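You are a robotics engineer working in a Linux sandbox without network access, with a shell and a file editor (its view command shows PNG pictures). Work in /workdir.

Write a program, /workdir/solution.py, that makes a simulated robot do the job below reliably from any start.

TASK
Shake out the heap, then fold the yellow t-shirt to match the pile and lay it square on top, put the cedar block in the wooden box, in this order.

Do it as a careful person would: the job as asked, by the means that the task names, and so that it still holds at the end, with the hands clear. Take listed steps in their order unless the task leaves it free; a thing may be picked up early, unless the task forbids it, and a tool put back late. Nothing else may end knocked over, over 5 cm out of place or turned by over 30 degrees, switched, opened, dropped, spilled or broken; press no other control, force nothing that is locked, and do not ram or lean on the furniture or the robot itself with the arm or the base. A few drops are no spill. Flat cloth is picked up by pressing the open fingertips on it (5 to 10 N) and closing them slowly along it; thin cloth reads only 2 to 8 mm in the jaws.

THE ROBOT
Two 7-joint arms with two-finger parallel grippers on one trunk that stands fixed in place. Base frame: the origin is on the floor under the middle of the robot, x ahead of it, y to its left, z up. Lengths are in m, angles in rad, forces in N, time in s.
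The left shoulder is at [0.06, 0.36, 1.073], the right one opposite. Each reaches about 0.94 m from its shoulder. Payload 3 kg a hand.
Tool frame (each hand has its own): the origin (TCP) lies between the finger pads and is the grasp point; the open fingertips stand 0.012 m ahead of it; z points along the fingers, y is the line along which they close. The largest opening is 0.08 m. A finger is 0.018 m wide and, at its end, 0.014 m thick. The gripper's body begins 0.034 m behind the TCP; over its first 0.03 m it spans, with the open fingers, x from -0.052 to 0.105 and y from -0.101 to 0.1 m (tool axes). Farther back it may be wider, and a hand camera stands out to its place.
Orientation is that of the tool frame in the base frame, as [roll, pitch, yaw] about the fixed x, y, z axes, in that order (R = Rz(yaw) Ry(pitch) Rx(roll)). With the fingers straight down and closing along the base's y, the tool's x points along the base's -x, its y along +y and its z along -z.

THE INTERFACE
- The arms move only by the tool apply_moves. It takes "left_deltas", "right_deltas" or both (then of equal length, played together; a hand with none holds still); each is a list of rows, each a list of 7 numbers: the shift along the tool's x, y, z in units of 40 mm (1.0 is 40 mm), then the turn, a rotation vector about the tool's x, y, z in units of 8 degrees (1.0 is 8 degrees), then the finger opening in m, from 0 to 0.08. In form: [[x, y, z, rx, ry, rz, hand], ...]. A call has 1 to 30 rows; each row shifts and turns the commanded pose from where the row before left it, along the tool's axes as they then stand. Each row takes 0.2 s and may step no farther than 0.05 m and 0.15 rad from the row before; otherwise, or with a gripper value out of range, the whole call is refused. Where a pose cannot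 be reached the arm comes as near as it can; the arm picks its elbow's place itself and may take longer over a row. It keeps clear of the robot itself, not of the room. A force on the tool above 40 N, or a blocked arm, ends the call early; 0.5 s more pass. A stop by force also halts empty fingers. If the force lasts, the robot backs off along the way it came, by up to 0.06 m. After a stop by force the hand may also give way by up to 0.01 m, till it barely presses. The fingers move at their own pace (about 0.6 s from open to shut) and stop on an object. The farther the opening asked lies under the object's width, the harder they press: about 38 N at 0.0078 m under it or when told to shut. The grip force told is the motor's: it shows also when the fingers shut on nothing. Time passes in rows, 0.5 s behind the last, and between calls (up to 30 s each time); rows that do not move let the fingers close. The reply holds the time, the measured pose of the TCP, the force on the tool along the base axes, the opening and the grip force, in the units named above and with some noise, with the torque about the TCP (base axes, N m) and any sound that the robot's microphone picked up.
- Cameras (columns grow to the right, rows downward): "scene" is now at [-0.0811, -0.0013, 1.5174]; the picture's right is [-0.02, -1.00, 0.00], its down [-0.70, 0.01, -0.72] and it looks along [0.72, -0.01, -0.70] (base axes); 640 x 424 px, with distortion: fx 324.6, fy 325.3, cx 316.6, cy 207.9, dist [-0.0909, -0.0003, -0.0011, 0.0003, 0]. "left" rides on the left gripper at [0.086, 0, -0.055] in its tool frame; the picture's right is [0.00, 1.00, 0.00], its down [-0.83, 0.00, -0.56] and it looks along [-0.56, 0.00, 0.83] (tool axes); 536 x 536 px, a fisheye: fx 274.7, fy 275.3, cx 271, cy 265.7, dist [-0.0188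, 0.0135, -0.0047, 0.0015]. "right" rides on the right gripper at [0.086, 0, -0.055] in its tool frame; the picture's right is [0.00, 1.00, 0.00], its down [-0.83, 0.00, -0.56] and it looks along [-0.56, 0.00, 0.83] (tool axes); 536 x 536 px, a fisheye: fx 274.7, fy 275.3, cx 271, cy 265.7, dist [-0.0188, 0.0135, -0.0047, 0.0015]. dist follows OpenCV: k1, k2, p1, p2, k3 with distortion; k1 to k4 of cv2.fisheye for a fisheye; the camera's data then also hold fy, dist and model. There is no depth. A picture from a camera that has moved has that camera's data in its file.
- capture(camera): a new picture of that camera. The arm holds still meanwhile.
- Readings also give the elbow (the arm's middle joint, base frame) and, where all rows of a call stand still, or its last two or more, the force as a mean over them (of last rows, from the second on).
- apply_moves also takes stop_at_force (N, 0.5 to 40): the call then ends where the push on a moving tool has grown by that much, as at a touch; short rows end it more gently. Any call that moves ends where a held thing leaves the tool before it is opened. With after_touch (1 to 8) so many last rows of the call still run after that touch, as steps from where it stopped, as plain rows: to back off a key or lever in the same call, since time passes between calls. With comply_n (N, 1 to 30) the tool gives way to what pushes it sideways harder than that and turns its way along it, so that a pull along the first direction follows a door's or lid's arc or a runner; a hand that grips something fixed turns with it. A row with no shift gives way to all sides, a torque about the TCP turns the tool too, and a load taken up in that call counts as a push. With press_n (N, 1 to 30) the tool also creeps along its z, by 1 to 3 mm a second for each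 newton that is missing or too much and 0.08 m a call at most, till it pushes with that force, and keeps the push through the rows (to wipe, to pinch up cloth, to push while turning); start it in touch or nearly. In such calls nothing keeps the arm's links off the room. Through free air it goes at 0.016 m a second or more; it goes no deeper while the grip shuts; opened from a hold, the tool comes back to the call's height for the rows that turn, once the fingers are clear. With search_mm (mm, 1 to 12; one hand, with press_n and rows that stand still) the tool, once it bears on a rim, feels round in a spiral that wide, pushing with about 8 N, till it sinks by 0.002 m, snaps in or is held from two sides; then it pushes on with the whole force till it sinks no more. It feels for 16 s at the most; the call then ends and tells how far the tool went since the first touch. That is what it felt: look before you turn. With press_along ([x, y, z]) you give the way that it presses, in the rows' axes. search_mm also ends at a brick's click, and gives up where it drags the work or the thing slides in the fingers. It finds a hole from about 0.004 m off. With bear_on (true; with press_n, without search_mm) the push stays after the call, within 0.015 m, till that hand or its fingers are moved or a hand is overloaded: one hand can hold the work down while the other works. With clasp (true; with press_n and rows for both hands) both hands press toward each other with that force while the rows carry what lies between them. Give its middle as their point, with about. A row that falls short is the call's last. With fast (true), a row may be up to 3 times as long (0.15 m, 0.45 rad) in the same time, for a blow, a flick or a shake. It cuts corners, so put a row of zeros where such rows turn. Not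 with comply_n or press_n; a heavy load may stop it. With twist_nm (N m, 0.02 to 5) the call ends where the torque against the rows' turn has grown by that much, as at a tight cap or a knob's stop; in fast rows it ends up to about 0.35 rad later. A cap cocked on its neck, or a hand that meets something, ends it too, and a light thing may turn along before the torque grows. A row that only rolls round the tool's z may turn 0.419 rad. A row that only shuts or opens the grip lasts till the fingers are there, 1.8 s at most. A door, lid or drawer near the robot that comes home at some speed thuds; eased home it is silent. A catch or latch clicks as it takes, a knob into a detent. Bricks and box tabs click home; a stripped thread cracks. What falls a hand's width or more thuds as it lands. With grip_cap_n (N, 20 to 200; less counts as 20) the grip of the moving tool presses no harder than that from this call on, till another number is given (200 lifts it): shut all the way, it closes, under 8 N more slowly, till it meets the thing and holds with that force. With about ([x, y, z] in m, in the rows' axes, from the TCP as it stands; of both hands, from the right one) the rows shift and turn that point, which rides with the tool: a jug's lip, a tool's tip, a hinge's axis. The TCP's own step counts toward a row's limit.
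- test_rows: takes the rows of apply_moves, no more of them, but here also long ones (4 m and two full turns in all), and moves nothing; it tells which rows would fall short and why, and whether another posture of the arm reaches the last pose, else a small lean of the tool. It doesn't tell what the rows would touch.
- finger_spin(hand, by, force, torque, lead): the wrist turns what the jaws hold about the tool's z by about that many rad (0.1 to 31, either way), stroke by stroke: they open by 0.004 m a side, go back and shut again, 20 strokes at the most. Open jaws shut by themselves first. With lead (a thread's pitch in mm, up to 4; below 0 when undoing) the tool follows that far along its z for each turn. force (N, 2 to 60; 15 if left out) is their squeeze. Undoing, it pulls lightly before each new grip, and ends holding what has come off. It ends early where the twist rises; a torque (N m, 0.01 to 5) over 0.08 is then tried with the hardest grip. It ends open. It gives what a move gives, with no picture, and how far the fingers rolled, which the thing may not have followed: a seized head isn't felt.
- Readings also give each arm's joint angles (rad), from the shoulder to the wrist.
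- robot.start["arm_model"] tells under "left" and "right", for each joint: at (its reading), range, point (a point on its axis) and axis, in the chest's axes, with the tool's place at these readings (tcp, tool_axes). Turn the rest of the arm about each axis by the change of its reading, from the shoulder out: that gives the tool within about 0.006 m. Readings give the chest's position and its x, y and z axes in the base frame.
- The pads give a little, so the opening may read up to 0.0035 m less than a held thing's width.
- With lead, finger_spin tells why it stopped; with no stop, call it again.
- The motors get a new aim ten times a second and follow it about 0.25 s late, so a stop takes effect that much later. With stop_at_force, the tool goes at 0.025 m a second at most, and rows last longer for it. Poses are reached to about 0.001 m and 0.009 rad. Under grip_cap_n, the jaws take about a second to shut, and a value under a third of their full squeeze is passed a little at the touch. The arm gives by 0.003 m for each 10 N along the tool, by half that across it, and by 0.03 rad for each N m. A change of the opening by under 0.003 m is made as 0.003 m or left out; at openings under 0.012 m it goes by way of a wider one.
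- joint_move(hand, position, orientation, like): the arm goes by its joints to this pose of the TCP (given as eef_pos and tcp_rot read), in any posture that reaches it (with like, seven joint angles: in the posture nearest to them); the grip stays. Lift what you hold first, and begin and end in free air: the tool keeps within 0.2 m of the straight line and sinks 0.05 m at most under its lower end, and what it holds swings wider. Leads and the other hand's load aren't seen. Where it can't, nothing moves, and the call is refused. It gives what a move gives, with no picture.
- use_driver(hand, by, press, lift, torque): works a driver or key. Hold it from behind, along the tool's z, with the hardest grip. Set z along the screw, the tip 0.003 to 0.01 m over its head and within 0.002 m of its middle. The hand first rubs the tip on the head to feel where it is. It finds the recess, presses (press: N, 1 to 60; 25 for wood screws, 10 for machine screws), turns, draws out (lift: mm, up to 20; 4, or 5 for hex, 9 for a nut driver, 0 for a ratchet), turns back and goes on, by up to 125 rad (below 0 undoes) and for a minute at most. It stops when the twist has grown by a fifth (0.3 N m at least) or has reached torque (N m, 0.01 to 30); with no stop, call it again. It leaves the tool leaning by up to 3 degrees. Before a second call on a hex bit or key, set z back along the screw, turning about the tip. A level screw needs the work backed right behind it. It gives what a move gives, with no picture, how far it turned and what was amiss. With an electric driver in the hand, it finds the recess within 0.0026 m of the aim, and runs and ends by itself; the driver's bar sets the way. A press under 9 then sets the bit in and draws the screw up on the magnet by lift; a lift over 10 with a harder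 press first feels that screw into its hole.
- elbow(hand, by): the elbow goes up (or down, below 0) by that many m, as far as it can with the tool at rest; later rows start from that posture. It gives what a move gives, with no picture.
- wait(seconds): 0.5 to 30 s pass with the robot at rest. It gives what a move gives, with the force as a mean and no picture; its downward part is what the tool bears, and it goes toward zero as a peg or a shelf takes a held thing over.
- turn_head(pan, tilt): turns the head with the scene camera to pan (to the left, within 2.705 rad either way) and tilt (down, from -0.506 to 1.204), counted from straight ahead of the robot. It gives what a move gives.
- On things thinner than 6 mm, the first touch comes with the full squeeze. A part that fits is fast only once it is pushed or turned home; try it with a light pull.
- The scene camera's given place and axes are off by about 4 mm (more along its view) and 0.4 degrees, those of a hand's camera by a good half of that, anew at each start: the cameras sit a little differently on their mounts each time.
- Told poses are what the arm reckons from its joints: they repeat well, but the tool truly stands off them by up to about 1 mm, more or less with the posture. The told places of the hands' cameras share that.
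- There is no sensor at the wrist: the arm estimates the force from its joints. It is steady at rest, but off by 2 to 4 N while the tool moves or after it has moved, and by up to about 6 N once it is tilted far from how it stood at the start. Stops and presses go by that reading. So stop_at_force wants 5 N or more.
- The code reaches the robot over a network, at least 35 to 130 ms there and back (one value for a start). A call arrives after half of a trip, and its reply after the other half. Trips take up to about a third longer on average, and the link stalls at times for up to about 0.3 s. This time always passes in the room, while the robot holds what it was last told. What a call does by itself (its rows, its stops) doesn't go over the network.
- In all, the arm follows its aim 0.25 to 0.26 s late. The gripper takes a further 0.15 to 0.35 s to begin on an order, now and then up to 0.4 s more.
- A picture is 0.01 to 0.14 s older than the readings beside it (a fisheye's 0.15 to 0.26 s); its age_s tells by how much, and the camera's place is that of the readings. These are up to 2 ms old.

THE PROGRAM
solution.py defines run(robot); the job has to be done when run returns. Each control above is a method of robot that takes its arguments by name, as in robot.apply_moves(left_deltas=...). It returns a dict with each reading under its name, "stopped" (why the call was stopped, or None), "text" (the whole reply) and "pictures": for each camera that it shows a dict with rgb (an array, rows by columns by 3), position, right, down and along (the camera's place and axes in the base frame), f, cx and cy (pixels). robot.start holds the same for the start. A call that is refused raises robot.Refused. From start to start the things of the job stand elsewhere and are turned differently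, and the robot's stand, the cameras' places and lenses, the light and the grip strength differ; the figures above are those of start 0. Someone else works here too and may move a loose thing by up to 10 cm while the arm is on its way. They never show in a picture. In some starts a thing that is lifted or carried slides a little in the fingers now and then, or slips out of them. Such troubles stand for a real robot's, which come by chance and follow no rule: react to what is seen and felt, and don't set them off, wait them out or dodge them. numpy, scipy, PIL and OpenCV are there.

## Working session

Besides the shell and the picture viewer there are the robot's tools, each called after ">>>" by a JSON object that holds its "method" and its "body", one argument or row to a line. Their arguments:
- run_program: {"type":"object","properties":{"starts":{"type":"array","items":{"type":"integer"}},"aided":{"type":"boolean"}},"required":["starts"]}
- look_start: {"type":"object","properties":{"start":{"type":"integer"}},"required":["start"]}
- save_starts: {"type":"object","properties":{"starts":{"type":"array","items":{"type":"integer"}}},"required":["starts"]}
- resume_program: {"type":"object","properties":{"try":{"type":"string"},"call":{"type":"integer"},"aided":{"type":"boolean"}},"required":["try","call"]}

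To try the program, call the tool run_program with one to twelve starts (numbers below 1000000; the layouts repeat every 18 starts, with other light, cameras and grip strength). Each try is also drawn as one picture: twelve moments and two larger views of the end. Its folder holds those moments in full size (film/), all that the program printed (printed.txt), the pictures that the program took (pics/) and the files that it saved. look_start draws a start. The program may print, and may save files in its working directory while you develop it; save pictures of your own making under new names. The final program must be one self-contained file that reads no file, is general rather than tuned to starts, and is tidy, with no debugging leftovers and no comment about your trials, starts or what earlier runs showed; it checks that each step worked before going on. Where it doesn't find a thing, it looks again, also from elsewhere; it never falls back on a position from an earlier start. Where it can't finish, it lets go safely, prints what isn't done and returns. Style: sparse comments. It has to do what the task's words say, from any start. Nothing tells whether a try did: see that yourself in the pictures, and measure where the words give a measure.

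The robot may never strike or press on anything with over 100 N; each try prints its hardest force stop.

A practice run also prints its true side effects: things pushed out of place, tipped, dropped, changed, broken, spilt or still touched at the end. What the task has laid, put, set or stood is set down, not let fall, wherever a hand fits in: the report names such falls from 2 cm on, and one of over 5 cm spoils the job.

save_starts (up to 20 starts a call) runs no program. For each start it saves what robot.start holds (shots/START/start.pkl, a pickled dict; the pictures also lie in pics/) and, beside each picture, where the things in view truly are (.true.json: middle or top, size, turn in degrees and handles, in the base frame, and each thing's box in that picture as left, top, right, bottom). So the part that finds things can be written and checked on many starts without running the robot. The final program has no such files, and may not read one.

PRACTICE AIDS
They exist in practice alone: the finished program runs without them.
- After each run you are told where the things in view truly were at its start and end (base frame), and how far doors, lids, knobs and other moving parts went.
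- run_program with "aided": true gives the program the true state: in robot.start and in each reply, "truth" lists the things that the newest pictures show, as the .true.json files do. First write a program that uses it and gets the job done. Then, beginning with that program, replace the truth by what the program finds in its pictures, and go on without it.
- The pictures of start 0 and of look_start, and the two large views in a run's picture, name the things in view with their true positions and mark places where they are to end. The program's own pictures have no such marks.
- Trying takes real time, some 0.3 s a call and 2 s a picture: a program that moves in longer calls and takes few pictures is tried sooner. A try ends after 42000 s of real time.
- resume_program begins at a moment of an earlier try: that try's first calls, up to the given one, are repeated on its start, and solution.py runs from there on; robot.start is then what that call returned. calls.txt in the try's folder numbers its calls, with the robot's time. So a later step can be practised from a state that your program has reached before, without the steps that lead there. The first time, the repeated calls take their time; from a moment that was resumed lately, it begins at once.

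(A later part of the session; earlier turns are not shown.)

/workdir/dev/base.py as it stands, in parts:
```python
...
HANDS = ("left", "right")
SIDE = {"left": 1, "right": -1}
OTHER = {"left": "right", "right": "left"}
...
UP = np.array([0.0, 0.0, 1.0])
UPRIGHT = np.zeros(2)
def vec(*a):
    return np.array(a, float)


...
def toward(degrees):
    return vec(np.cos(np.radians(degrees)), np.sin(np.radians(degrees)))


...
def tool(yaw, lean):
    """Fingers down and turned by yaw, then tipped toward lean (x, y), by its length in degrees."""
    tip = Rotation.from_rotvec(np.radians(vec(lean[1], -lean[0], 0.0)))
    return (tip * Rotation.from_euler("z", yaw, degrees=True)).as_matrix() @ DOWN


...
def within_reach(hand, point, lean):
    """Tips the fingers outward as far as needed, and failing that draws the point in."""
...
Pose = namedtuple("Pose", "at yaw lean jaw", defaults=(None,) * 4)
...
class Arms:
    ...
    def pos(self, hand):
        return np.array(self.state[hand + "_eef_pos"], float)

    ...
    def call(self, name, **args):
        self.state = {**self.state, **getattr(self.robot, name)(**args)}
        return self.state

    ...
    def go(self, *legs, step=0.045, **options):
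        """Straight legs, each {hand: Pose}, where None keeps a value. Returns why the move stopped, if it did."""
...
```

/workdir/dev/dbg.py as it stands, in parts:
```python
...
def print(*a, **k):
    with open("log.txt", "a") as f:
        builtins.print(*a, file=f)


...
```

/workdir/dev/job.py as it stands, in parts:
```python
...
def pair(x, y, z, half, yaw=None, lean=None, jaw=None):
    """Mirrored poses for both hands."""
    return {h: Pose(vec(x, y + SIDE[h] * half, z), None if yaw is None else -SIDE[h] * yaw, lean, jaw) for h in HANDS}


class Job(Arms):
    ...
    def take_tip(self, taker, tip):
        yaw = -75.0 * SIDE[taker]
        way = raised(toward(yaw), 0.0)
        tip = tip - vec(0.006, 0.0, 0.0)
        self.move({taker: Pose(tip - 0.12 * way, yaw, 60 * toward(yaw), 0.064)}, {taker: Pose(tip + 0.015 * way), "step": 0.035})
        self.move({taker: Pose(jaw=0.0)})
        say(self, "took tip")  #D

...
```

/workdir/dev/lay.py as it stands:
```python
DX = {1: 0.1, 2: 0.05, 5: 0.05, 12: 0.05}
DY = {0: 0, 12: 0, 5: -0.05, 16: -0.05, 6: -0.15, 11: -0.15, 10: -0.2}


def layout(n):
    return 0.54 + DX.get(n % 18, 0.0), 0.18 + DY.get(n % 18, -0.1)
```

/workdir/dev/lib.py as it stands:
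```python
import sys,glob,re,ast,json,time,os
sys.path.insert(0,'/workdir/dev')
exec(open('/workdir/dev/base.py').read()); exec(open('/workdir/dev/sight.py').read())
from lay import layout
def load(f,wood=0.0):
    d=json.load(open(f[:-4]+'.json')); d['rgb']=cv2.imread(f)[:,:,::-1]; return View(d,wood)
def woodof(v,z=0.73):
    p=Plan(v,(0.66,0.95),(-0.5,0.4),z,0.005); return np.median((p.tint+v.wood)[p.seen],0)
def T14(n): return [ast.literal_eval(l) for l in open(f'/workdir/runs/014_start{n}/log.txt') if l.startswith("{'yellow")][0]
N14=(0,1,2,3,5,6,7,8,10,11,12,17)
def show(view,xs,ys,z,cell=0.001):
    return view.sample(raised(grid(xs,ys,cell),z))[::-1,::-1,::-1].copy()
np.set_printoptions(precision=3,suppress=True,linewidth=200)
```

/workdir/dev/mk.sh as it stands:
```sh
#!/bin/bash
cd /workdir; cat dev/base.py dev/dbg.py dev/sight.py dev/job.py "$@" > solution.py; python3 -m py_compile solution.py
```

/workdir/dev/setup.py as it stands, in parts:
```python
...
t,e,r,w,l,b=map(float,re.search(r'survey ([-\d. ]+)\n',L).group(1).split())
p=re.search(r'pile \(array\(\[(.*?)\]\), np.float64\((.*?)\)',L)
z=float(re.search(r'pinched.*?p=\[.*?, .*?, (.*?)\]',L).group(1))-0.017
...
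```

```bash
cd /workdir; cat dev/f1.py; grep -n "t=24[0-9]\|t=25[0-9]\|t=26[0-9]" runs/024_start57/log.txt | cut -c1-200; ls runs/024_start57/film; grep -h "took tip" runs/024_*/log.txt | awk '{print $4, $6,$7,$8,$15,$16,$17,$22}' | head -0; for n in 56 57 58 62 63; do echo == $n; grep "took tip\|out of reach\|^survey" runs/024_start$n/log.txt | sed 's/F=\[[^]]*\]//g; s/real=[0-9]*//; s/stop=.*//' ; done
```

```text
import re, sys
START = int(re.search(r"start(\d+)", os.getcwd()).group(1)) if re.search(r"start(\d+)", os.getcwd()) else None
# caller, nth move of that caller, legs before the slip, hands
FAULTS = {54: [("shake", 1, 9, ("left",))], 55: [("lay_hem", 1, 3, ("right",))], 56: [("fold_in_half", 1, 2, ("left",))],
          57: [("turn_onto_pile", 1, 3, ("right",))], 60: [("fold_side", 1, 2, ("right",)), ("set_block_down", 1, 1, ("right",))],
          61: [("shake", 2, 9, HANDS)], 62: [("turn_onto_pile", 2, 2, ("right",))], 64: [("fold_in_half", 4, 2, ("right",))]}
plain_move, plain_pick, plain_square = Job.move, Job.pick_up, Job.square_up
counts = {}


def faulty_move(self, *legs, **options):
    name = sys._getframe(1).f_code.co_name
    counts[name] = counts.get(name, 0) + 1
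    for caller, nth, k, hands in FAULTS.get(START, []):
        if (caller, nth) == (name, counts[name]):
            plain_move(self, *legs[:k], **options)
            print("FAULT in", name)
            plain_move(self, {**{h: Pose(jaw=0.08) for h in hands}, "rows": 6}, {**{h: Pose(jaw=0.0) for h in hands}, "rows": 6})
            legs = legs[k:] or ({h: Pose() for h in hands},)
    plain_move(self, *legs, **options)


def faulty_pick(self, divide):
    out = plain_pick(self, divide)
    if START == 58 and "swap" not in counts:
        counts["swap"] = 1
        print("FAULT other hand")
        self.hang(*out, True)
        return self.change_hands(out[0])
    return out


def faulty_square(self):
    plain_square(self)
    if START in (59, 63) and "square" not in counts:
        counts["square"] = 1
        raise Failed("FAULT at the last check")


Job.move, Job.pick_up, Job.square_up = faulty_move, faulty_pick, faulty_square
89:  # v_40_stretch_out_scene t=245.5 {'centre': [0.591, 0.053, 1.101], 'corners': [[0.591, 0.299, 1.192], [0.572, 0.295, 1.184], [0.574, -0.116, 1.142], [0.651, -0.095, 1.149]], 'top_z': 1.208, 'own_
91:  # v_41_hang_scene t=253.0 {'centre': [0.612, -0.001, 1.047], 'corners': [[0.657, 0.068, 0.864], [0.56, 0.059, 0.861], [0.563, -0.075, 1.032], [0.63, -0.073, 1.102]], 'top_z': 1.251, 'own_corners'
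92:  # v_42_hang_left t=253.0 {'centre': [0.612, 0.0, 1.047], 'corners': [[0.561, 0.061, 0.861], [0.556, -0.068, 1.023], [0.629, -0.073, 1.102], [0.659, 0.069, 0.864]], 'top_z': 1.251, 'own_corners': 
00_0s.png
01_42s.png
02_83s.png
03_119s.png
04_159s.png
05_199s.png
06_267s.png
07_329s.png
08_381s.png
09_438s.png
10_471s.png
11_524s.png
== 56
survey 0.728 0.594 0.047 -0.177 0.06 0.328
took tip  t=30.6 l p=[0.675, 0.076, 1.328] w=0.0038  e=1.33 r p=[0.635, 0.11, 0.904] w=0.0029  e=1.27 
took tip  t=104.4 l p=[0.674, 0.08, 1.334] w=0.0048  e=1.34 r p=[0.622, 0.12, 0.997] w=0.0013  e=1.25 
took tip  t=135.5 l p=[0.644, 0.014, 0.802] w=0.0154  e=1.24 r p=[0.657, -0.05, 1.242] w=0.0013  e=1.28 
took tip  t=265.2 l p=[0.675, 0.08, 1.331] w=0.0054  e=1.33 r p=[0.694, 0.114, 0.977] w=0.0048  e=1.10 
took tip  t=295.9 l p=[0.679, -0.042, 0.803] w=0.0102  e=1.22 r p=[0.657, -0.051, 1.242] w=0.0035  e=1.27 
Folding: out of reach
took tip  t=343.8 l p=[0.674, 0.079, 1.331] w=0.0032  e=1.33 r p=[0.682, 0.114, 0.839] w=0.0000  e=1.03 
took tip  t=358.7 l p=[0.674, 0.08, 1.332] w=0.0032  e=1.33 r p=[0.66, 0.137, 0.838] w=0.0000  e=1.03 
took tip  t=380.4 l p=[0.674, 0.08, 1.332] w=0.0029  e=1.33 r p=[0.729, 0.082, 0.858] w=0.0000  e=1.04 
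took tip  t=401.1 l p=[0.674, 0.08, 1.332] w=0.0029  e=1.33 r p=[0.707, 0.111, 0.876] w=0.0054  e=1.06 
took tip  t=425.4 l p=[0.674, 0.08, 1.332] w=0.0026  e=1.33 r p=[0.655, 0.126, 0.865] w=0.0032  e=1.07 
Folding: out of reach
== 57
survey 0.732 0.54 0.049 -0.162 0.083 0.372
took tip  t=29.3 l p=[0.622, 0.102, 1.327] w=0.0037  e=1.34 r p=[0.591, 0.124, 0.908] w=0.0024  e=1.29 
took tip  t=130.5 l p=[0.61, 0.053, 0.998] w=0.0024  e=1.26 r p=[0.621, 0.063, 1.331] w=0.0022  e=1.33 
took tip  t=153.0 l p=[0.62, 0.103, 1.33] w=0.0024  e=1.31 r p=[0.588, 0.05, 0.938] w=0.0440  e=1.32 
took tip  t=177.4 l p=[0.62, 0.104, 1.331] w=0.0022  e=1.31 r p=[0.643, 0.095, 0.923] w=0.0024  e=1.17 
took tip  t=203.8 l p=[0.62, 0.103, 1.33] w=0.0022  e=1.32 r p=[0.652, 0.129, 0.924] w=0.0141  e=1.14 
took tip  t=238.4 l p=[0.62, 0.103, 1.331] w=0.0024  e=1.30 r p=[0.564, 0.108, 0.922] w=0.0046  e=1.20 
Folding: out of reach
took tip  t=307.2 l p=[0.666, -0.027, 0.822] w=0.0000  e=1.06 r p=[0.621, 0.063, 1.33] w=0.0044  e=1.33 
took tip  t=320.4 l p=[0.687, -0.012, 0.816] w=0.0000  e=1.04 r p=[0.62, 0.063, 1.329] w=0.0044  e=1.33 
took tip  t=333.4 l p=[0.688, -0.013, 0.822] w=0.0000  e=1.05 r p=[0.621, 0.063, 1.33] w=0.0044  e=1.33 
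took tip  t=346.3 l p=[0.689, -0.01, 0.822] w=0.0000  e=1.05 r p=[0.62, 0.063, 1.329] w=0.0044  e=1.33 
took tip  t=359.1 l p=[0.689, -0.01, 0.82] w=0.0000  e=1.05 r p=[0.62, 0.064, 1.329] w=0.0044  e=1.33 
took tip  t=371.9 l p=[0.688, -0.009, 0.822] w=0.0000  e=1.05 r p=[0.621, 0.062, 1.329] w=0.0044  e=1.33 
took tip  t=386.1 l p=[0.691, -0.007, 0.82] w=0.0000  e=1.05 r p=[0.62, 0.062, 1.329] w=0.0044  e=1.33 
took tip  t=400.3 l p=[0.69, -0.004, 0.826] w=0.0000  e=1.05 r p=[0.62, 0.063, 1.33] w=0.0044  e=1.33 
took tip  t=453.1 l p=[0.62, 0.103, 1.331] w=0.0046  e=1.34 r p=[0.617, 0.018, 1.044] w=0.0026  e=1.25 
took tip  t=483.6 l p=[0.617, -0.053, 0.799] w=0.0024  e=1.23 r p=[0.604, -0.009, 1.245] w=0.0024  e=1.29 
Folding: out of reach
== 58
survey 0.732 0.54 0.047 -0.171 0.069 0.346
took tip  t=60.4 l p=[0.614, 0.054, 0.937] w=0.0332  e=1.34 r p=[0.622, 0.048, 1.327] w=0.0049  e=1.33 
took tip  t=160.6 l p=[0.62, 0.089, 1.328] w=0.0070  e=1.34 r p=[0.639, 0.051, 1.002] w=0.0027  e=1.27 
took tip  t=192.2 l p=[0.633, -0.057, 0.798] w=0.0020  e=1.22 r p=[0.608, -0.018, 1.257] w=0.0026  e=1.29 
took tip  t=217.1 l p=[0.62, 0.088, 1.329] w=0.0019  e=1.31 r p=[0.616, 0.057, 0.868] w=0.0026  e=1.08 
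Folding: out of reach
Folding: out of reach
took tip  t=332.0 l p=[0.592, 0.051, 1.051] w=0.0146  e=1.38 r p=[0.62, 0.048, 1.334] w=0.0051  e=1.34 
took tip  t=355.8 l p=[0.619, 0.089, 1.333] w=0.0046  e=1.31 r p=[0.557, 0.056, 0.961] w=0.0026  e=1.34 
took tip  t=378.4 l p=[0.636, 0.011, 0.896] w=0.0032  e=1.12 r p=[0.62, 0.049, 1.333] w=0.0026  e=1.31 
took tip  t=410.8 l p=[0.589, 0.003, 0.862] w=0.0026  e=1.14 r p=[0.62, 0.05, 1.333] w=0.0026  e=1.33 
took tip  t=439.9 l p=[0.62, 0.089, 1.332] w=0.0026  e=1.31 r p=[0.684, 0.116, 0.861] w=0.0026  e=1.07 
took tip  t=468.6 l p=[0.69, 0.002, 0.886] w=0.0000  e=1.08 r p=[0.62, 0.049, 1.333] w=0.0024  e=1.31 
took tip  t=490.8 l p=[0.574, -0.03, 0.866] w=0.0088  e=1.15 r p=[0.619, 0.048, 1.332] w=0.0024  e=1.33 
took tip  t=519.8 l p=[0.62, 0.089, 1.332] w=0.0037  e=1.31 r p=[0.659, 0.092, 0.906] w=0.0029  e=1.15 
== 62
survey 0.731 0.538 0.045 -0.168 0.064 0.315
took tip  t=29.6 l p=[0.62, 0.083, 1.326] w=0.0038  e=1.34 r p=[0.588, 0.12, 0.906] w=0.0043  e=1.30 
took tip  t=134.2 l p=[0.68, -0.089, 0.912] w=0.0027  e=1.17 r p=[0.668, -0.078, 1.232] w=0.0043  e=1.27 
took tip  t=165.7 l p=[0.618, 0.085, 1.329] w=0.0024  e=1.31 r p=[0.696, 0.214, 0.798] w=0.0000  e=1.09 
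took tip  t=181.2 l p=[0.618, 0.088, 1.33] w=0.0024  e=1.31 r p=[0.658, 0.193, 0.808] w=0.0000  e=1.15 
took tip  t=195.0 l p=[0.618, 0.085, 1.33] w=0.0024  e=1.31 r p=[0.67, 0.192, 0.805] w=0.0000  e=1.14 
took tip  t=210.6 l p=[0.618, 0.086, 1.33] w=0.0024  e=1.31 r p=[0.671, 0.198, 0.811] w=0.0000  e=1.14 
took tip  t=225.1 l p=[0.618, 0.086, 1.326] w=0.0024  e=1.31 r p=[0.665, 0.198, 0.811] w=0.0000  e=1.14 
took tip  t=240.2 l p=[0.618, 0.086, 1.329] w=0.0024  e=1.31 r p=[0.673, 0.2, 0.811] w=0.0000  e=1.13 
took tip  t=252.8 l p=[0.619, 0.088, 1.327] w=0.0024  e=1.31 r p=[0.638, 0.13, 0.837] w=0.0022  e=1.21 
took tip  t=310.1 l p=[0.618, 0.085, 1.332] w=0.0046  e=1.34 r p=[0.56, 0.102, 0.924] w=0.0230  e=1.23 
Folding: out of reach
Folding: out of reach
== 63
survey 0.729 0.539 0.047 -0.171 0.067 0.338
took tip  t=25.3 l p=[0.618, 0.09, 1.327] w=0.0031  e=1.34 r p=[0.582, 0.085, 0.912] w=0.0036  e=1.31 
took tip  t=163.8 l p=[0.6, 0.067, 1.011] w=0.0240  e=1.24 r p=[0.619, 0.047, 1.329] w=0.0034  e=1.33 
took tip  t=183.5 l p=[0.619, 0.087, 1.331] w=0.0019  e=1.33 r p=[0.606, 0.071, 0.846] w=0.0014  e=1.26 
took tip  t=208.8 l p=[0.589, 0.063, 0.843] w=0.0024  e=1.13 r p=[0.619, 0.047, 1.329] w=0.0012  e=1.32 
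took tip  t=235.0 l p=[0.619, 0.087, 1.33] w=0.0024  e=1.32 r p=[0.652, 0.074, 0.866] w=0.0105  e=1.17 
Folding: out of reach
```

```bash
cd /workdir; cat > dev/k1.py <<'E'


def run(robot):
    j = Job(robot)
    j.edge, j.lane, j.table = 0.54, 0.083, 0.73
    def tell(tag):
        builtins.print(tag, *[x for h in HANDS for x in (np.round(j.pos(h), 2), np.round(j.state[h + "_joint angles"], 1))])
    def watch(s, top):
        return Pose(top + vec(-0.07, -0.27 * s, -0.27), 75.0 * s, 60 * toward(75.0 * s), 0.08)
    for holder, yaws, tip in (("left", [-40], (0.588, 0.05, 0.938)), ("left", [-75, -200], (0.643, 0.095, 0.923)), ("left", [-75], (0.652, 0.129, 0.87)), ("left", [-75], (0.564, 0.108, 0.922)), ("right", [75, 235], (0.68, 0.0, 0.82)), ("right", [75], (0.68, 0.0, 0.82)), ("left", [-75], (0.652, 0.074, 0.866)), ("right", [75], (0.6, 0.0, 0.85))):
        s, taker = SIDE[holder], OTHER[holder]
        top = vec(0.62, j.lane + 0.02 * s, 1.33)
        out = j.go({holder: Pose(top, yaws[0], UPRIGHT), taker: watch(s, top)}, step=0.09, fast=True)
        for y in yaws[1:]:
            out = j.go({holder: Pose(top, y)})
        tell("hang %s" % out)
        if np.linalg.norm(j.pos(holder) - top) > 0.02:
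            builtins.print(j.state["text"].split("\n")[0][:300])
            at, lean = within_reach(holder, top, UPRIGHT)
            j.call("joint_move", hand=holder, position=at.tolist(), orientation=Rotation.from_matrix(tool(yaws[0], lean)).as_euler("xyz").tolist(), like=robot.start[holder + "_joint angles"])
            tell("reset")
        j.take_tip(taker, vec(*tip)); tell("  tip")
        x, z, span = 0.59, 1.19, 0.41
        slant = pair(x, j.lane, z, 0.35 * span, 85.0, UPRIGHT)
        out = j.go({h: pose._replace(at=pose.at + 0.27 * span * s * SIDE[h] * UP) for h, pose in slant.items()}, pair(x, j.lane, z, 0.49 * span, 90.0)); tell("  stretch %s" % out)
E
dev/mk.sh dev/k1.py
```

```text
(no output)
```

>>> {"method": "run_program", "body": {
  "starts": [57],
  "aided": true
}}

```text
start 57: the program ran to its end; ended at 101 s after 36 calls; force stops 0; side effects: none; picture: runs/026_start57/film.png
truly, at the start (base frame, m): yellow t-shirt middle [0.699, 0.177, 0.762], its own corners (two of the hem, then the upper outer ends) [[0.695, 0.256, 0.731], [0.704, 0.184, 0.731], [0.601, 0.128, 0.731], [0.776, 0.232, 0.731]], the middle of its top edge [0.677, 0.093, 0.735], 20% lying open; cedar block middle [0.59, -0.517, 0.74], turned -92.0 degrees; wooden box top [0.719, -0.307, 0.735], turned -84.0 degrees; folded green t-shirt middle [0.709, -0.274, 0.766], turned -82.0 degrees; folded blue t-shirt middle [0.722, -0.276, 0.745], turned -85.0 degrees; wooden box middle [0.719, -0.307, 0.75], turned -84.0 degrees
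truly, at the end (base frame, m): yellow t-shirt middle [0.7, 0.175, 0.76], its own corners (two of the hem, then the upper outer ends) [[0.695, 0.256, 0.731], [0.703, 0.184, 0.731], [0.602, 0.126, 0.731], [0.776, 0.232, 0.731]], the middle of its top edge [0.677, 0.092, 0.735], 20% lying open; cedar block middle [0.59, -0.517, 0.74], turned -92.0 degrees; wooden box top [0.719, -0.307, 0.735], turned -84.0 degrees
.4  0.9 -0.1  1.9 -3. ] [0.64 0.11 0.92] [ 2.9 -1.1 -2.   1.9  0.3 -0.1 -1.4]
  stretch None [0.59 0.28 1.19] [-0.  -0.1  0.2  1.9  0.   1.4 -1.4] [ 0.59 -0.12  1.19] [ 2.4 -0.2 -1.8  1.7 -0.2  1.4 -1. ]
hang None [0.62 0.1  1.33] [ 0.2  0.3  0.3  0.9 -0.1  1.9 -0.8] [ 0.55 -0.17  1.06] [ 2.4  0.2 -2.3  2.4  1.5  1.1 -2.1]
  tip [0.62 0.1  1.33] [ 0.2  0.3  0.3  0.9 -0.1  1.9 -0.8] [0.65 0.14 0.87] [ 1.3  1.  -0.9  1.6  2.2  1.  -2. ]
  stretch None [0.59 0.28 1.19] [-0.  -0.1  0.2  1.9  0.   1.4 -1.4] [ 0.59 -0.12  1.19] [ 1.7  0.7 -1.7  1.6  0.7  1.6 -1.6]
hang None [0.62 0.1  1.33] [ 0.2  0.3  0.3  0.9 -0.1  1.9 -0.8] [ 0.55 -0.17  1.06] [ 2.   0.4 -2.   2.4  1.6  1.2 -2.2]
  tip [0.62 0.1  1.33] [ 0.2  0.3  0.3  0.9 -0.1  1.9 -0.8] [0.56 0.12 0.92] [ 1.6  0.7 -1.   2.   2.2  1.  -2.1]
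  stretch None [0.59 0.28 1.19] [-0.  -0.1  0.2  1.9  0.   1.4 -1.4] [ 0.59 -0.12  1.19] [ 1.7  0.6 -1.7  1.7  0.6  1.6 -1.6]
hang None [0.55 0.33 1.06] [-0.1 -0.1 -0.2  2.4  1.1  1.2 -2.2] [0.62 0.06 1.33] [ 1.2  0.5 -1.   0.9  0.5  1.5 -3.6]
  tip [ 0.68 -0.01  0.82] [ 0.3  0.8  0.1  1.7  1.7  0.7 -2.4] [0.62 0.06 1.33] [ 1.2  0.5 -1.   0.9  0.5  1.5 -3.6]
  stretch None [0.59 0.28 1.19] [ 0.5 -0.1 -0.3  1.9 -0.   1.4 -1.4] [ 0.59 -0.12  1.19] [ 1.7  0.5 -1.6  1.7  0.5  1.5 -1.5]
hang None [0.55 0.33 1.06] [ 0.6 -0.1 -0.8  2.4  1.1  1.2 -2.2] [0.62 0.06 1.33] [ 1.3  0.7 -1.3  0.9  0.8  1.6 -0.9]
  tip [ 0.68 -0.01  0.82] [ 0.8  0.8 -0.4  1.7  2.   0.9 -2.3] [0.62 0.06 1.33] [ 1.3  0.7 -1.3  0.9  0.8  1.6 -0.9]
  stretch None [0.59 0.28 1.19] [ 1.3 -0.2 -1.1  1.9 -0.2  1.4 -1.3] [ 0.59 -0.12  1.19] [ 1.7  0.5 -1.6  1.7  0.5  1.5 -1.5]
hang None [0.62 0.1  1.33] [ 1.   0.5 -1.   0.9  0.4  1.9 -1.1] [ 0.55 -0.17  1.06] [ 2.2  0.3 -2.1  2.4  1.5  1.1 -2.2]
  tip [0.62 0.1  1.33] [ 1.   0.5 -1.   0.9  0.4  1.9 -1.1] [0.65 0.09 0.86] [ 2.9 -1.2 -2.   1.8  0.6 -0.1 -1.9]
  stretch None [0.59 0.28 1.19] [ 1.3 -0.2 -1.1  1.9 -0.2  1.4 -1.3] [ 0.59 -0.12  1.19] [ 2.3 -0.2 -1.8  1.7 -0.2  1.4 -1. ]
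hang None [0.55 0.33 1.06] [ 1.3 -1.  -1.4  2.5  0.2  0.7 -1.6] [ 0.61 -0.02  1.27] [ 2.9 -0.7 -1.6  1.1 -0.8  1.8 -0.5]
time_s: 87.9
reset [0.55 0.33 1.06] [ 1.3 -1.  -1.4  2.5  0.2  0.7 -1.5] [0.62 0.06 1.33] [ 0.7  0.4 -0.1  0.9  0.   1.5 -0.7]
  tip [ 0.6  -0.02  0.85] [ 2.6 -1.3 -2.   2.2  0.2 -0.2 -1.6] [0.62 0.06 1.33] [ 0.7  0.4 -0.1  0.9  0.   1.5 -0.7]
  stretch None [0.59 0.28 1.19] [ 2.3  0.2 -2.2  1.9  0.1  1.4 -1.5] [ 0.59 -0.12  1.19] [ 0.5  0.1 -0.1  1.7  0.   1.4 -1.1]
```

```bash
cd /workdir; head -8 runs/026_start57/printed.txt
```

```text
hang None [0.62 0.1  1.33] [ 0.3  0.3  0.1  0.9 -0.   1.8 -0.2] [ 0.55 -0.17  1.06] [ 0.5 -0.1 -0.4  2.4  1.4  0.9 -2.1]
  tip [0.62 0.1  1.33] [ 0.3  0.3  0.1  0.9 -0.   1.8 -0.2] [0.59 0.07 0.94] [ 0.8  0.4 -0.2  2.   1.9  0.7 -2.3]
  stretch None [0.59 0.28 1.19] [ 0.1 -0.1  0.   1.9  0.   1.4 -1.4] [ 0.59 -0.12  1.19] [ 0.9  0.1 -0.5  1.7  0.   1.4 -1.2]
hang None [0.62 0.1  1.33] [ 0.1  0.4  0.4  0.9 -0.1  1.8 -3. ] [ 0.55 -0.17  1.06] [ 1.4 -0.4 -1.2  2.5  1.1  0.6 -2. ]
  tip [0.62 0.1  1.33] [ 0.1  0.4  0.4  0.9 -0.1  1.9 -3. ] [0.64 0.11 0.92] [ 2.9 -1.1 -2.   1.9  0.3 -0.1 -1.4]
  stretch None [0.59 0.28 1.19] [-0.  -0.1  0.2  1.9  0.   1.4 -1.4] [ 0.59 -0.12  1.19] [ 2.4 -0.2 -1.8  1.7 -0.2  1.4 -1. ]
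hang None [0.62 0.1  1.33] [ 0.2  0.3  0.3  0.9 -0.1  1.9 -0.8] [ 0.55 -0.17  1.06] [ 2.4  0.2 -2.3  2.4  1.5  1.1 -2.1]
  tip [0.62 0.1  1.33] [ 0.2  0.3  0.3  0.9 -0.1  1.9 -0.8] [0.65 0.14 0.87] [ 1.3  1.  -0.9  1.6  2.2  1.  -2. ]
```

```bash
cd /workdir; for f in runs/021_*/log.txt runs/024_*/log.txt; do awk -v f=$(dirname $f | sed 's/runs.//; s/start//') '/^curtain/ {c=$0; ok=($2>0.24 && $2<0.38 && $3>0.283)} /^hh/ {print f, c, "|", $0}' $f; done; grep -h "^curtain" runs/024_*/log.txt | awk '($2>0.24 && $2<0.38 && $3>0.283)' | wc -l; grep -h -m1 "^pinched" runs/021_*/log.txt | cut -c1-80
```

```text
021_36 curtain 0.306 0.308 0.0000 | hh 0.398 0.324 0.0036
021_37 curtain 0.290 0.312 0.0000 | hh 0.434 0.292 0.0047
021_38 curtain 0.282 0.300 0.0000 | hh 0.410 0.260 0.0045
021_39 curtain 0.282 0.304 0.0000 | hh 0.438 0.232 0.0046
021_40 curtain 0.274 0.296 0.0000 | hh 0.422 0.328 0.0042
021_41 curtain 0.318 0.312 0.0000 | hh 0.406 0.340 0.0036
021_43 curtain 0.266 0.300 0.0000 | hh 0.398 0.368 0.0042
021_45 curtain 0.274 0.304 0.0000 | hh 0.394 0.332 0.0041
021_47 curtain 0.318 0.304 0.0000 | hh 0.402 0.284 0.0041
021_49 curtain 0.286 0.308 0.0000 | hh 0.406 0.336 0.0043
021_51 curtain 0.290 0.308 0.0000 | hh 0.410 0.284 0.0041
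021_52 curtain 0.274 0.304 0.0000 | hh 0.406 0.292 0.0043
024_54 curtain 0.298 0.300 -0.012 0.0000 | hh 0.434 0.240 0.011 0.0037
024_55 curtain 0.302 0.304 0.054 0.0000 | hh 0.410 0.264 0.017 0.0041
024_56 curtain 0.314 0.300 0.072 0.0000 | hh 0.418 0.272 0.006 0.0039
024_57 curtain 0.282 0.296 0.002 0.0000 | hh 0.402 0.324 -0.015 0.0042
024_58 curtain 0.290 0.308 -0.024 0.0036 | hh 0.458 0.232 -0.014 0.0000
024_59 curtain 0.294 0.304 0.022 0.0000 | hh 0.430 0.320 -0.004 0.0045
024_59 curtain 0.310 0.316 -0.020 0.0000 | hh 0.422 0.320 0.018 0.0044
024_60 curtain 0.306 0.312 0.046 0.0000 | hh 0.418 0.324 0.037 0.0041
024_62 curtain 0.278 0.308 0.024 0.0000 | hh 0.394 0.344 0.024 0.0044
024_63 curtain 0.282 0.300 0.012 0.0000 | hh 0.414 0.292 0.021 0.0041
024_64 curtain 0.282 0.308 0.024 0.0000 | hh 0.418 0.260 0.023 0.0044
024_64 curtain 0.314 0.308 -0.004 0.0000 | hh 0.378 0.324 0.032 0.0040
024_65 curtain 0.302 0.308 0.048 0.0000 | hh 0.390 0.360 0.020 0.0043
15
pinched real=464 t=17.7 l p=[0.634, 0.213, 0.747] w=0.0040 F=[0.9, -0.6, 6.2] e=
pinched real=346 t=15.4 l p=[0.735, 0.114, 0.747] w=0.0038 F=[0.4, -1.1, 6.9] e=
pinched real=431 t=18.8 l p=[0.803, 0.25, 0.748] w=0.0046 F=[-1.1, -0.1, 6.9] e=
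pinched real=432 t=17.7 l p=[0.637, 0.11, 0.746] w=0.0024 F=[-0.2, 0.0, 6.9] e=1
pinched real=457 t=18.8 l p=[0.75, 0.248, 0.748] w=0.0046 F=[-2.8, 0.7, 7.5] e=1
pinched real=339 t=15.4 l p=[0.801, 0.298, 0.748] w=0.0046 F=[-1.0, -1.2, 7.7] e
pinched real=431 t=18.1 l p=[0.752, 0.251, 0.747] w=0.0042 F=[-1.4, -2.3, 6.8] e
pinched real=472 t=18.1 l p=[0.634, 0.111, 0.748] w=0.0038 F=[2.4, 0.5, 6.7] e=1
pinched real=434 t=20.1 l p=[0.752, 0.202, 0.748] w=0.0045 F=[-1.3, -1.7, 6.7] e
pinched real=529 t=19.5 l p=[0.631, 0.114, 0.747] w=0.0042 F=[2.5, -0.7, 7.2] e=
pinched real=458 t=17.2 l p=[0.632, 0.112, 0.747] w=0.0038 F=[1.5, 1.2, 6.7] e=1
pinched real=474 t=18.5 l p=[0.634, 0.161, 0.747] w=0.0041 F=[1.1, -0.5, 7.6] e=
```

```bash
cd /workdir; for f in runs/021_*/log.txt runs/024_*/log.txt; do grep -H "^placed" $f | tail -1 | sed 's/runs.//; s/.log.txt//'; done; cat dev/tops.py; ls runs/021_start36/pics | tail -16; cat runs/021_start36/calls.txt | tail -32 | tr '\n' ';'
```

```text
021_start36:placed [-0.008  0.006  0.004  0.003] [0.207 0.191] 1.5
021_start37:placed [-0.01  -0.001 -0.001  0.007] [0.203 0.188] 0.5
021_start38:placed [-0.002  0.    -0.004  0.002] [0.211 0.186] 0.5
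021_start39:placed [-0.004  0.003  0.001  0.004] [0.213 0.188] -3.0
021_start40:placed [-0.003  0.001  0.003  0.005] [0.219 0.193] -0.5
021_start41:placed [ 0.001 -0.002 -0.005  0.004] [0.212 0.184] -1.0
021_start43:placed [-0.005  0.005  0.002  0.004] [0.214 0.195] 1.5
021_start45:placed [-0.007 -0.002 -0.002  0.002] [0.207 0.184] -1.0
021_start47:placed [-0.004  0.003 -0.001 -0.003] [0.209 0.183] 3.0
021_start49:placed [-0.006  0.003 -0.001  0.007] [0.207 0.191] 0.0
021_start51:placed [-0.004  0.002 -0.003 -0.001] [0.214 0.188] 1.5
021_start52:placed [-0.008  0.001  0.003  0.002] [0.21  0.186] 3.0
024_start54:placed [-0.008  0.006  0.007  0.018] [0.204 0.199] 3.0 out 0.018
024_start55:placed [ 0.003  0.02  -0.004  0.006] [0.212 0.207] -0.5 out 0.004
024_start59:placed [ 0.003  0.004 -0.005  0.008] [0.214 0.194] -1.5 out 0.003
024_start63:placed [-0.005  0.004 -0.002  0.005] [0.204 0.192] 2.5 out 0.005
024_start64:placed [-0.001  0.013 -0.005 -0.004] [0.212 0.198] -0.5 out 0.007
024_start65:placed [-0.001  0.008 -0.003  0.009] [0.208 0.201] 2.5 out 0.003
# usage: tops.py out cols pattern... ; top views round the yellow patch
import sys
exec(open('/workdir/dev/lib.py').read())
out,cols,z,res=sys.argv[1],int(sys.argv[2]),float(sys.argv[3]),float(sys.argv[4]); ims=[]
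for pat in sys.argv[5:]:
    for f in sorted(glob.glob(pat)):
        d=json.load(open(f[:-4]+'.json')); v=load(f,np.array(d.get('wood',0.0)))
        p=Plan(v,(0.5,1.1),(-0.7,0.5),z,0.004); m=p.mask(shirt)
        if m.sum()<10: continue
        c=(p.xy[m].min(0)+p.xy[m].max(0))/2
        hx,hy=float(os.environ.get('HX',0.15)),float(os.environ.get('HY',0.25))
        im=show(v,(c[0]-hx,c[0]+hx-1e-6),(c[1]-hy,c[1]+hy-1e-6),z,res)
        lab=f.split('/')[1]+' '+f.split('/')[-1][:4]
        cv2.putText(im,lab,(3,12),0,0.42,(0,0,0),3); cv2.putText(im,lab,(3,12),0,0.42,(255,255,255),1)
        ims.append(im)
h=min(i.shape[0] for i in ims); w=min(i.shape[1] for i in ims); ims=[i[:h,:w] for i in ims]
while len(ims)%cols: ims.append(0*ims[0])
cv2.imwrite('pics/'+out+'.png',np.vstack([np.hstack(ims[i:i+cols]) for i in range(0,len(ims),cols)]))
057_left.json
057_left.png
058_right.json
058_right.png
071_right.json
071_right.png
081_right.json
081_right.png
083_left.json
083_left.png
086_right.json
086_right.png
089_right.json
089_right.png
100_right.json
100_right.png
51 98.7 s apply_moves;52 102.1 s apply_moves;53 105.2 s apply_moves;54 106.4 s apply_moves;55 107.4 s apply_moves;56 109.1 s apply_moves;57 109.2 s capture;58 111.6 s apply_moves;59 112.6 s apply_moves;60 114.4 s apply_moves;61 120.6 s apply_moves;62 126.8 s apply_moves;63 129.4 s apply_moves;64 129.5 s capture;65 132.1 s apply_moves;66 132.2 s capture;67 134.5 s apply_moves;68 135.7 s apply_moves;69 135.8 s capture;70 137.7 s apply_moves;71 137.8 s capture;72 139.6 s apply_moves;73 141.4 s apply_moves;74 143.0 s apply_moves;75 144.5 s apply_moves;76 147.9 s apply_moves;77 149.4 s apply_moves;78 151.0 s apply_moves;79 152.1 s apply_moves;80 154.0 s apply_moves;81 154.1 s capture;82 155.1 s apply_moves;
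```

```bash
cd /workdir; for n in 55 59 63 64 65; do f=runs/024_start$n/log.txt; grep "^pile" $f | tail -1; grep "on_pile" $f | tail -1 | cut -c1-520; grep "^placed" $f | tail -1; done; grep -h "^pile" runs/021_*/log.txt | sed 's/array//g; s/np.float64//g' | awk 'NR%2==0'; grep -h "^body" runs/021_*/log.txt | awk 'NR%2==1'
```

```text
pile (array([ 0.812, -0.277]), np.float64(1.5), array([0.205, 0.175]))
  # v_29_on_pile_right t=222.8 {'centre': [0.811, -0.281, 0.786], 'corners': [[0.912, -0.174, 0.786], [0.72, -0.185, 0.784], [0.704, -0.391, 0.778], [0.907, -0.389, 0.781]], 'top_z': 0.809, 'own_corners': [[0.91, -0.223, 0.786], [0.884, -0.342, 0.782], [0.831, -0.276, 0.778], [0.834, -0.289, 0.784]], 'lies_open': 0.32, 'neck': [0.925, -0.272, 0.778]}
placed [ 0.003  0.02  -0.004  0.006] [0.212 0.207] -0.5 out 0.004
pile (array([ 0.759, -0.225]), np.float64(1.5), array([0.208, 0.178]))
  # v_59_on_pile_right t=404.5 {'centre': [0.76, -0.221, 0.788], 'corners': [[0.855, -0.123, 0.781], [0.666, -0.127, 0.784], [0.657, -0.317, 0.79], [0.868, -0.323, 0.78]], 'top_z': 0.811, 'own_corners': [[0.847, -0.188, 0.784], [0.855, -0.26, 0.78], [0.793, -0.176, 0.777], [0.768, -0.226, 0.781]], 'lies_open': 0.3, 'neck': [0.874, -0.228, 0.778]}
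placed [ 0.003  0.004 -0.005  0.008] [0.214 0.194] -1.5 out 0.003
pile (array([ 0.752, -0.276]), np.float64(-1.5), array([0.205, 0.175]))
  # v_15_on_pile_right t=118.2 {'centre': [0.758, -0.274, 0.788], 'corners': [[0.849, -0.174, 0.773], [0.667, -0.181, 0.79], [0.654, -0.367, 0.783], [0.867, -0.375, 0.785]], 'top_z': 0.809, 'own_corners': [[0.837, -0.238, 0.794], [0.85, -0.323, 0.784], [0.796, -0.237, 0.778], [0.779, -0.278, 0.781]], 'lies_open': 0.29, 'neck': [0.867, -0.277, 0.778]}
placed [-0.005  0.004 -0.002  0.005] [0.204 0.192] 2.5 out 0.005
pile (array([ 0.787, -0.382]), np.float64(-6.5), array([0.211, 0.182]))
  # v_40_on_pile_right t=301.3 {'centre': [0.787, -0.382, 0.788], 'corners': [[0.704, -0.282, 0.786], [0.671, -0.458, 0.793], [0.877, -0.497, 0.779], [0.89, -0.292, 0.783]], 'top_z': 0.81, 'own_corners': [[0.874, -0.341, 0.779], [0.877, -0.443, 0.78], [0.823, -0.343, 0.778], [0.795, -0.386, 0.782]], 'lies_open': 0.29, 'neck': [0.899, -0.403, 0.778]}
placed [-0.001  0.013 -0.005 -0.004] [0.212 0.198] -0.5 out 0.007
pile (array([ 0.712, -0.331]), np.float64(3.0), array([0.207, 0.177]))
  # v_15_on_pile_right t=129.6 {'centre': [0.716, -0.326, 0.788], 'corners': [[0.814, -0.231, 0.787], [0.606, -0.249, 0.79], [0.625, -0.433, 0.786], [0.829, -0.424, 0.784]], 'top_z': 0.805, 'own_corners': [[0.797, -0.276, 0.787], [0.821, -0.377, 0.783], [0.758, -0.302, 0.777], [0.725, -0.331, 0.782]], 'lies_open': 0.31, 'neck': [0.827, -0.308, 0.778]}
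placed [-0.001  0.008 -0.003  0.009] [0.208 0.201] 2.5 out 0.003
pile (([ 0.705, -0.182]), (-2.5), ([0.204, 0.175]))
pile (([ 0.811, -0.275]), (2.0), ([0.206, 0.176]))
pile (([ 0.761, -0.276]), (1.0), ([0.209, 0.178]))
pile (([ 0.7  , -0.278]), (8.0), ([0.207, 0.176]))
pile (([ 0.714, -0.277]), (-1.5), ([0.211, 0.18 ]))
pile (([ 0.759, -0.224]), (1.0), ([0.209, 0.178]))
pile (([ 0.723, -0.279]), (6.5), ([0.21 , 0.179]))
pile (([ 0.754, -0.279]), (0.0), ([0.208, 0.179]))
pile (([ 0.712, -0.331]), (3.0), ([0.207, 0.177]))
pile (([ 0.729, -0.28 ]), (4.5), ([0.206, 0.176]))
pile (([ 0.72, -0.28]), (1.0), ([0.213, 0.182]))
pile (([ 0.732, -0.229]), (3.5), ([0.209, 0.178]))
body near 0.588 len 0.224 width 0.324 left 0.327 out -0.376 0.050
body near 0.669 len 0.220 width 0.318 left 0.229 out -0.346 0.058
body near 0.639 len 0.212 width 0.320 left 0.222 out -0.352 0.054
body near 0.564 len 0.224 width 0.321 left 0.243 out -0.353 0.047
body near 0.613 len 0.222 width 0.316 left 0.221 out -0.370 0.048
body near 0.636 len 0.216 width 0.318 left 0.279 out -0.354 0.052
body near 0.569 len 0.220 width 0.325 left 0.236 out -0.384 0.034
body near 0.648 len 0.216 width 0.318 left 0.223 out -0.352 0.046
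body near 0.581 len 0.222 width 0.320 left 0.174 out -0.364 0.052
body near 0.589 len 0.214 width 0.322 left 0.221 out -0.368 0.052
body near 0.605 len 0.220 width 0.320 left 0.222 out -0.356 0.046
body near 0.599 len 0.222 width 0.320 left 0.273 out -0.354 0.060
```

```bash
cd /workdir; cat dev/lib.py; cat > /tmp/v.py <<'E'
exec(open('/workdir/dev/lib.py').read())
ims=[]
for n,c in ((63,(0.755,-0.276)),(65,(0.714,-0.33)),(59,(0.759,-0.225))):
    row=[]
    for pat,z in (('v_*pinch_fold_right.png',0.775),('v_*on_pile_right.png',0.795)):
        f=sorted(glob.glob(f'/workdir/runs/024_start{n}/'+pat))
        f=f[0] if 'pinch' in pat else f[-1] if n!=63 else [x for x in f if 'v_15' in x][0]
        v=load(f)
        im=show(v,(c[0]-.16,c[0]+.16-1e-6),(c[1]-.16,c[1]+.16-1e-6),z,0.0008)
        row.append(im[:400,:400])
    ims.append(np.vstack(row))
cv2.imwrite('/workdir/pics/a.png',np.hstack(ims))
E
python3 /tmp/v.py; grep -h "folded green" -r shots/9/pics/*scene*.true.json | head -3 | cut -c1-50; python3 - <<'E'
import json,glob
t=json.load(open(glob.glob('/workdir/shots/9/pics/*scene*.true.json')[0]))
print(json.dumps(t)[:2500])
E
```

```text
import sys,glob,re,ast,json,time,os
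sys.path.insert(0,'/workdir/dev')
exec(open('/workdir/dev/base.py').read()); exec(open('/workdir/dev/sight.py').read())
from lay import layout
def load(f,wood=0.0):
    d=json.load(open(f[:-4]+'.json')); d['rgb']=cv2.imread(f)[:,:,::-1]; return View(d,wood)
def woodof(v,z=0.73):
    p=Plan(v,(0.66,0.95),(-0.5,0.4),z,0.005); return np.median((p.tint+v.wood)[p.seen],0)
def T14(n): return [ast.literal_eval(l) for l in open(f'/workdir/runs/014_start{n}/log.txt') if l.startswith("{'yellow")][0]
N14=(0,1,2,3,5,6,7,8,10,11,12,17)
def show(view,xs,ys,z,cell=0.001):
    return view.sample(raised(grid(xs,ys,cell),z))[::-1,::-1,::-1].copy()
np.set_printoptions(precision=3,suppress=True,linewidth=200)
{"time_s": 0.0, "things": [{"name": "yellow t-shir
{"time_s": 0.0, "things": [{"name": "yellow t-shirt", "centre": [0.699, 0.177, 0.762], "corners": [[0.75, 0.278, 0.734], [0.582, 0.129, 0.738], [0.655, 0.079, 0.732], [0.799, 0.248, 0.734]], "top_z": 0.841, "own_corners": [[0.695, 0.256, 0.731], [0.704, 0.184, 0.731], [0.601, 0.128, 0.731], [0.776, 0.232, 0.731]], "lies_open": 0.2, "neck": [0.677, 0.093, 0.735], "box": [170, 174, 236, 236]}, {"name": "cedar block", "centre": [0.591, -0.546, 0.74], "size": [0.07, 0.032, 0.02], "yaw": -73.0, "tilt": 0, "foot_top_z": [0.73, 0.75], "box": [427, 191, 452, 209]}, {"name": "wooden box", "top": [0.768, -0.312, 0.735], "size": [0.264, 0.264], "yaw": -92.0}, {"name": "folded green t-shirt", "centre": [0.763, -0.278, 0.766], "size": [0.189, 0.229, 0.021], "yaw": -91.0, "tilt": 0, "foot_top_z": [0.756, 0.777], "box": [312, 148, 378, 195]}, {"name": "pink basket", "centre": [0.754, 0.484, 0.772], "size": [0.31, 0.25, 0.085], "yaw": -9.0, "tilt": 0, "foot_top_z": [0.73, 0.815], "box": [36, 158, 155, 253]}, {"name": "folded blue t-shirt", "centre": [0.773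, -0.288, 0.745], "size": [0.189, 0.229, 0.021], "yaw": -94.0, "tilt": 0, "foot_top_z": [0.733, 0.757], "box": [319, 176, 377, 197]}, {"name": "wooden box", "centre": [0.768, -0.312, 0.75], "size": [0.28, 0.28, 0.04], "yaw": -92.0, "tilt": 0, "foot_top_z": [0.73, 0.77], "box": [305, 137, 407, 209]}]}
```

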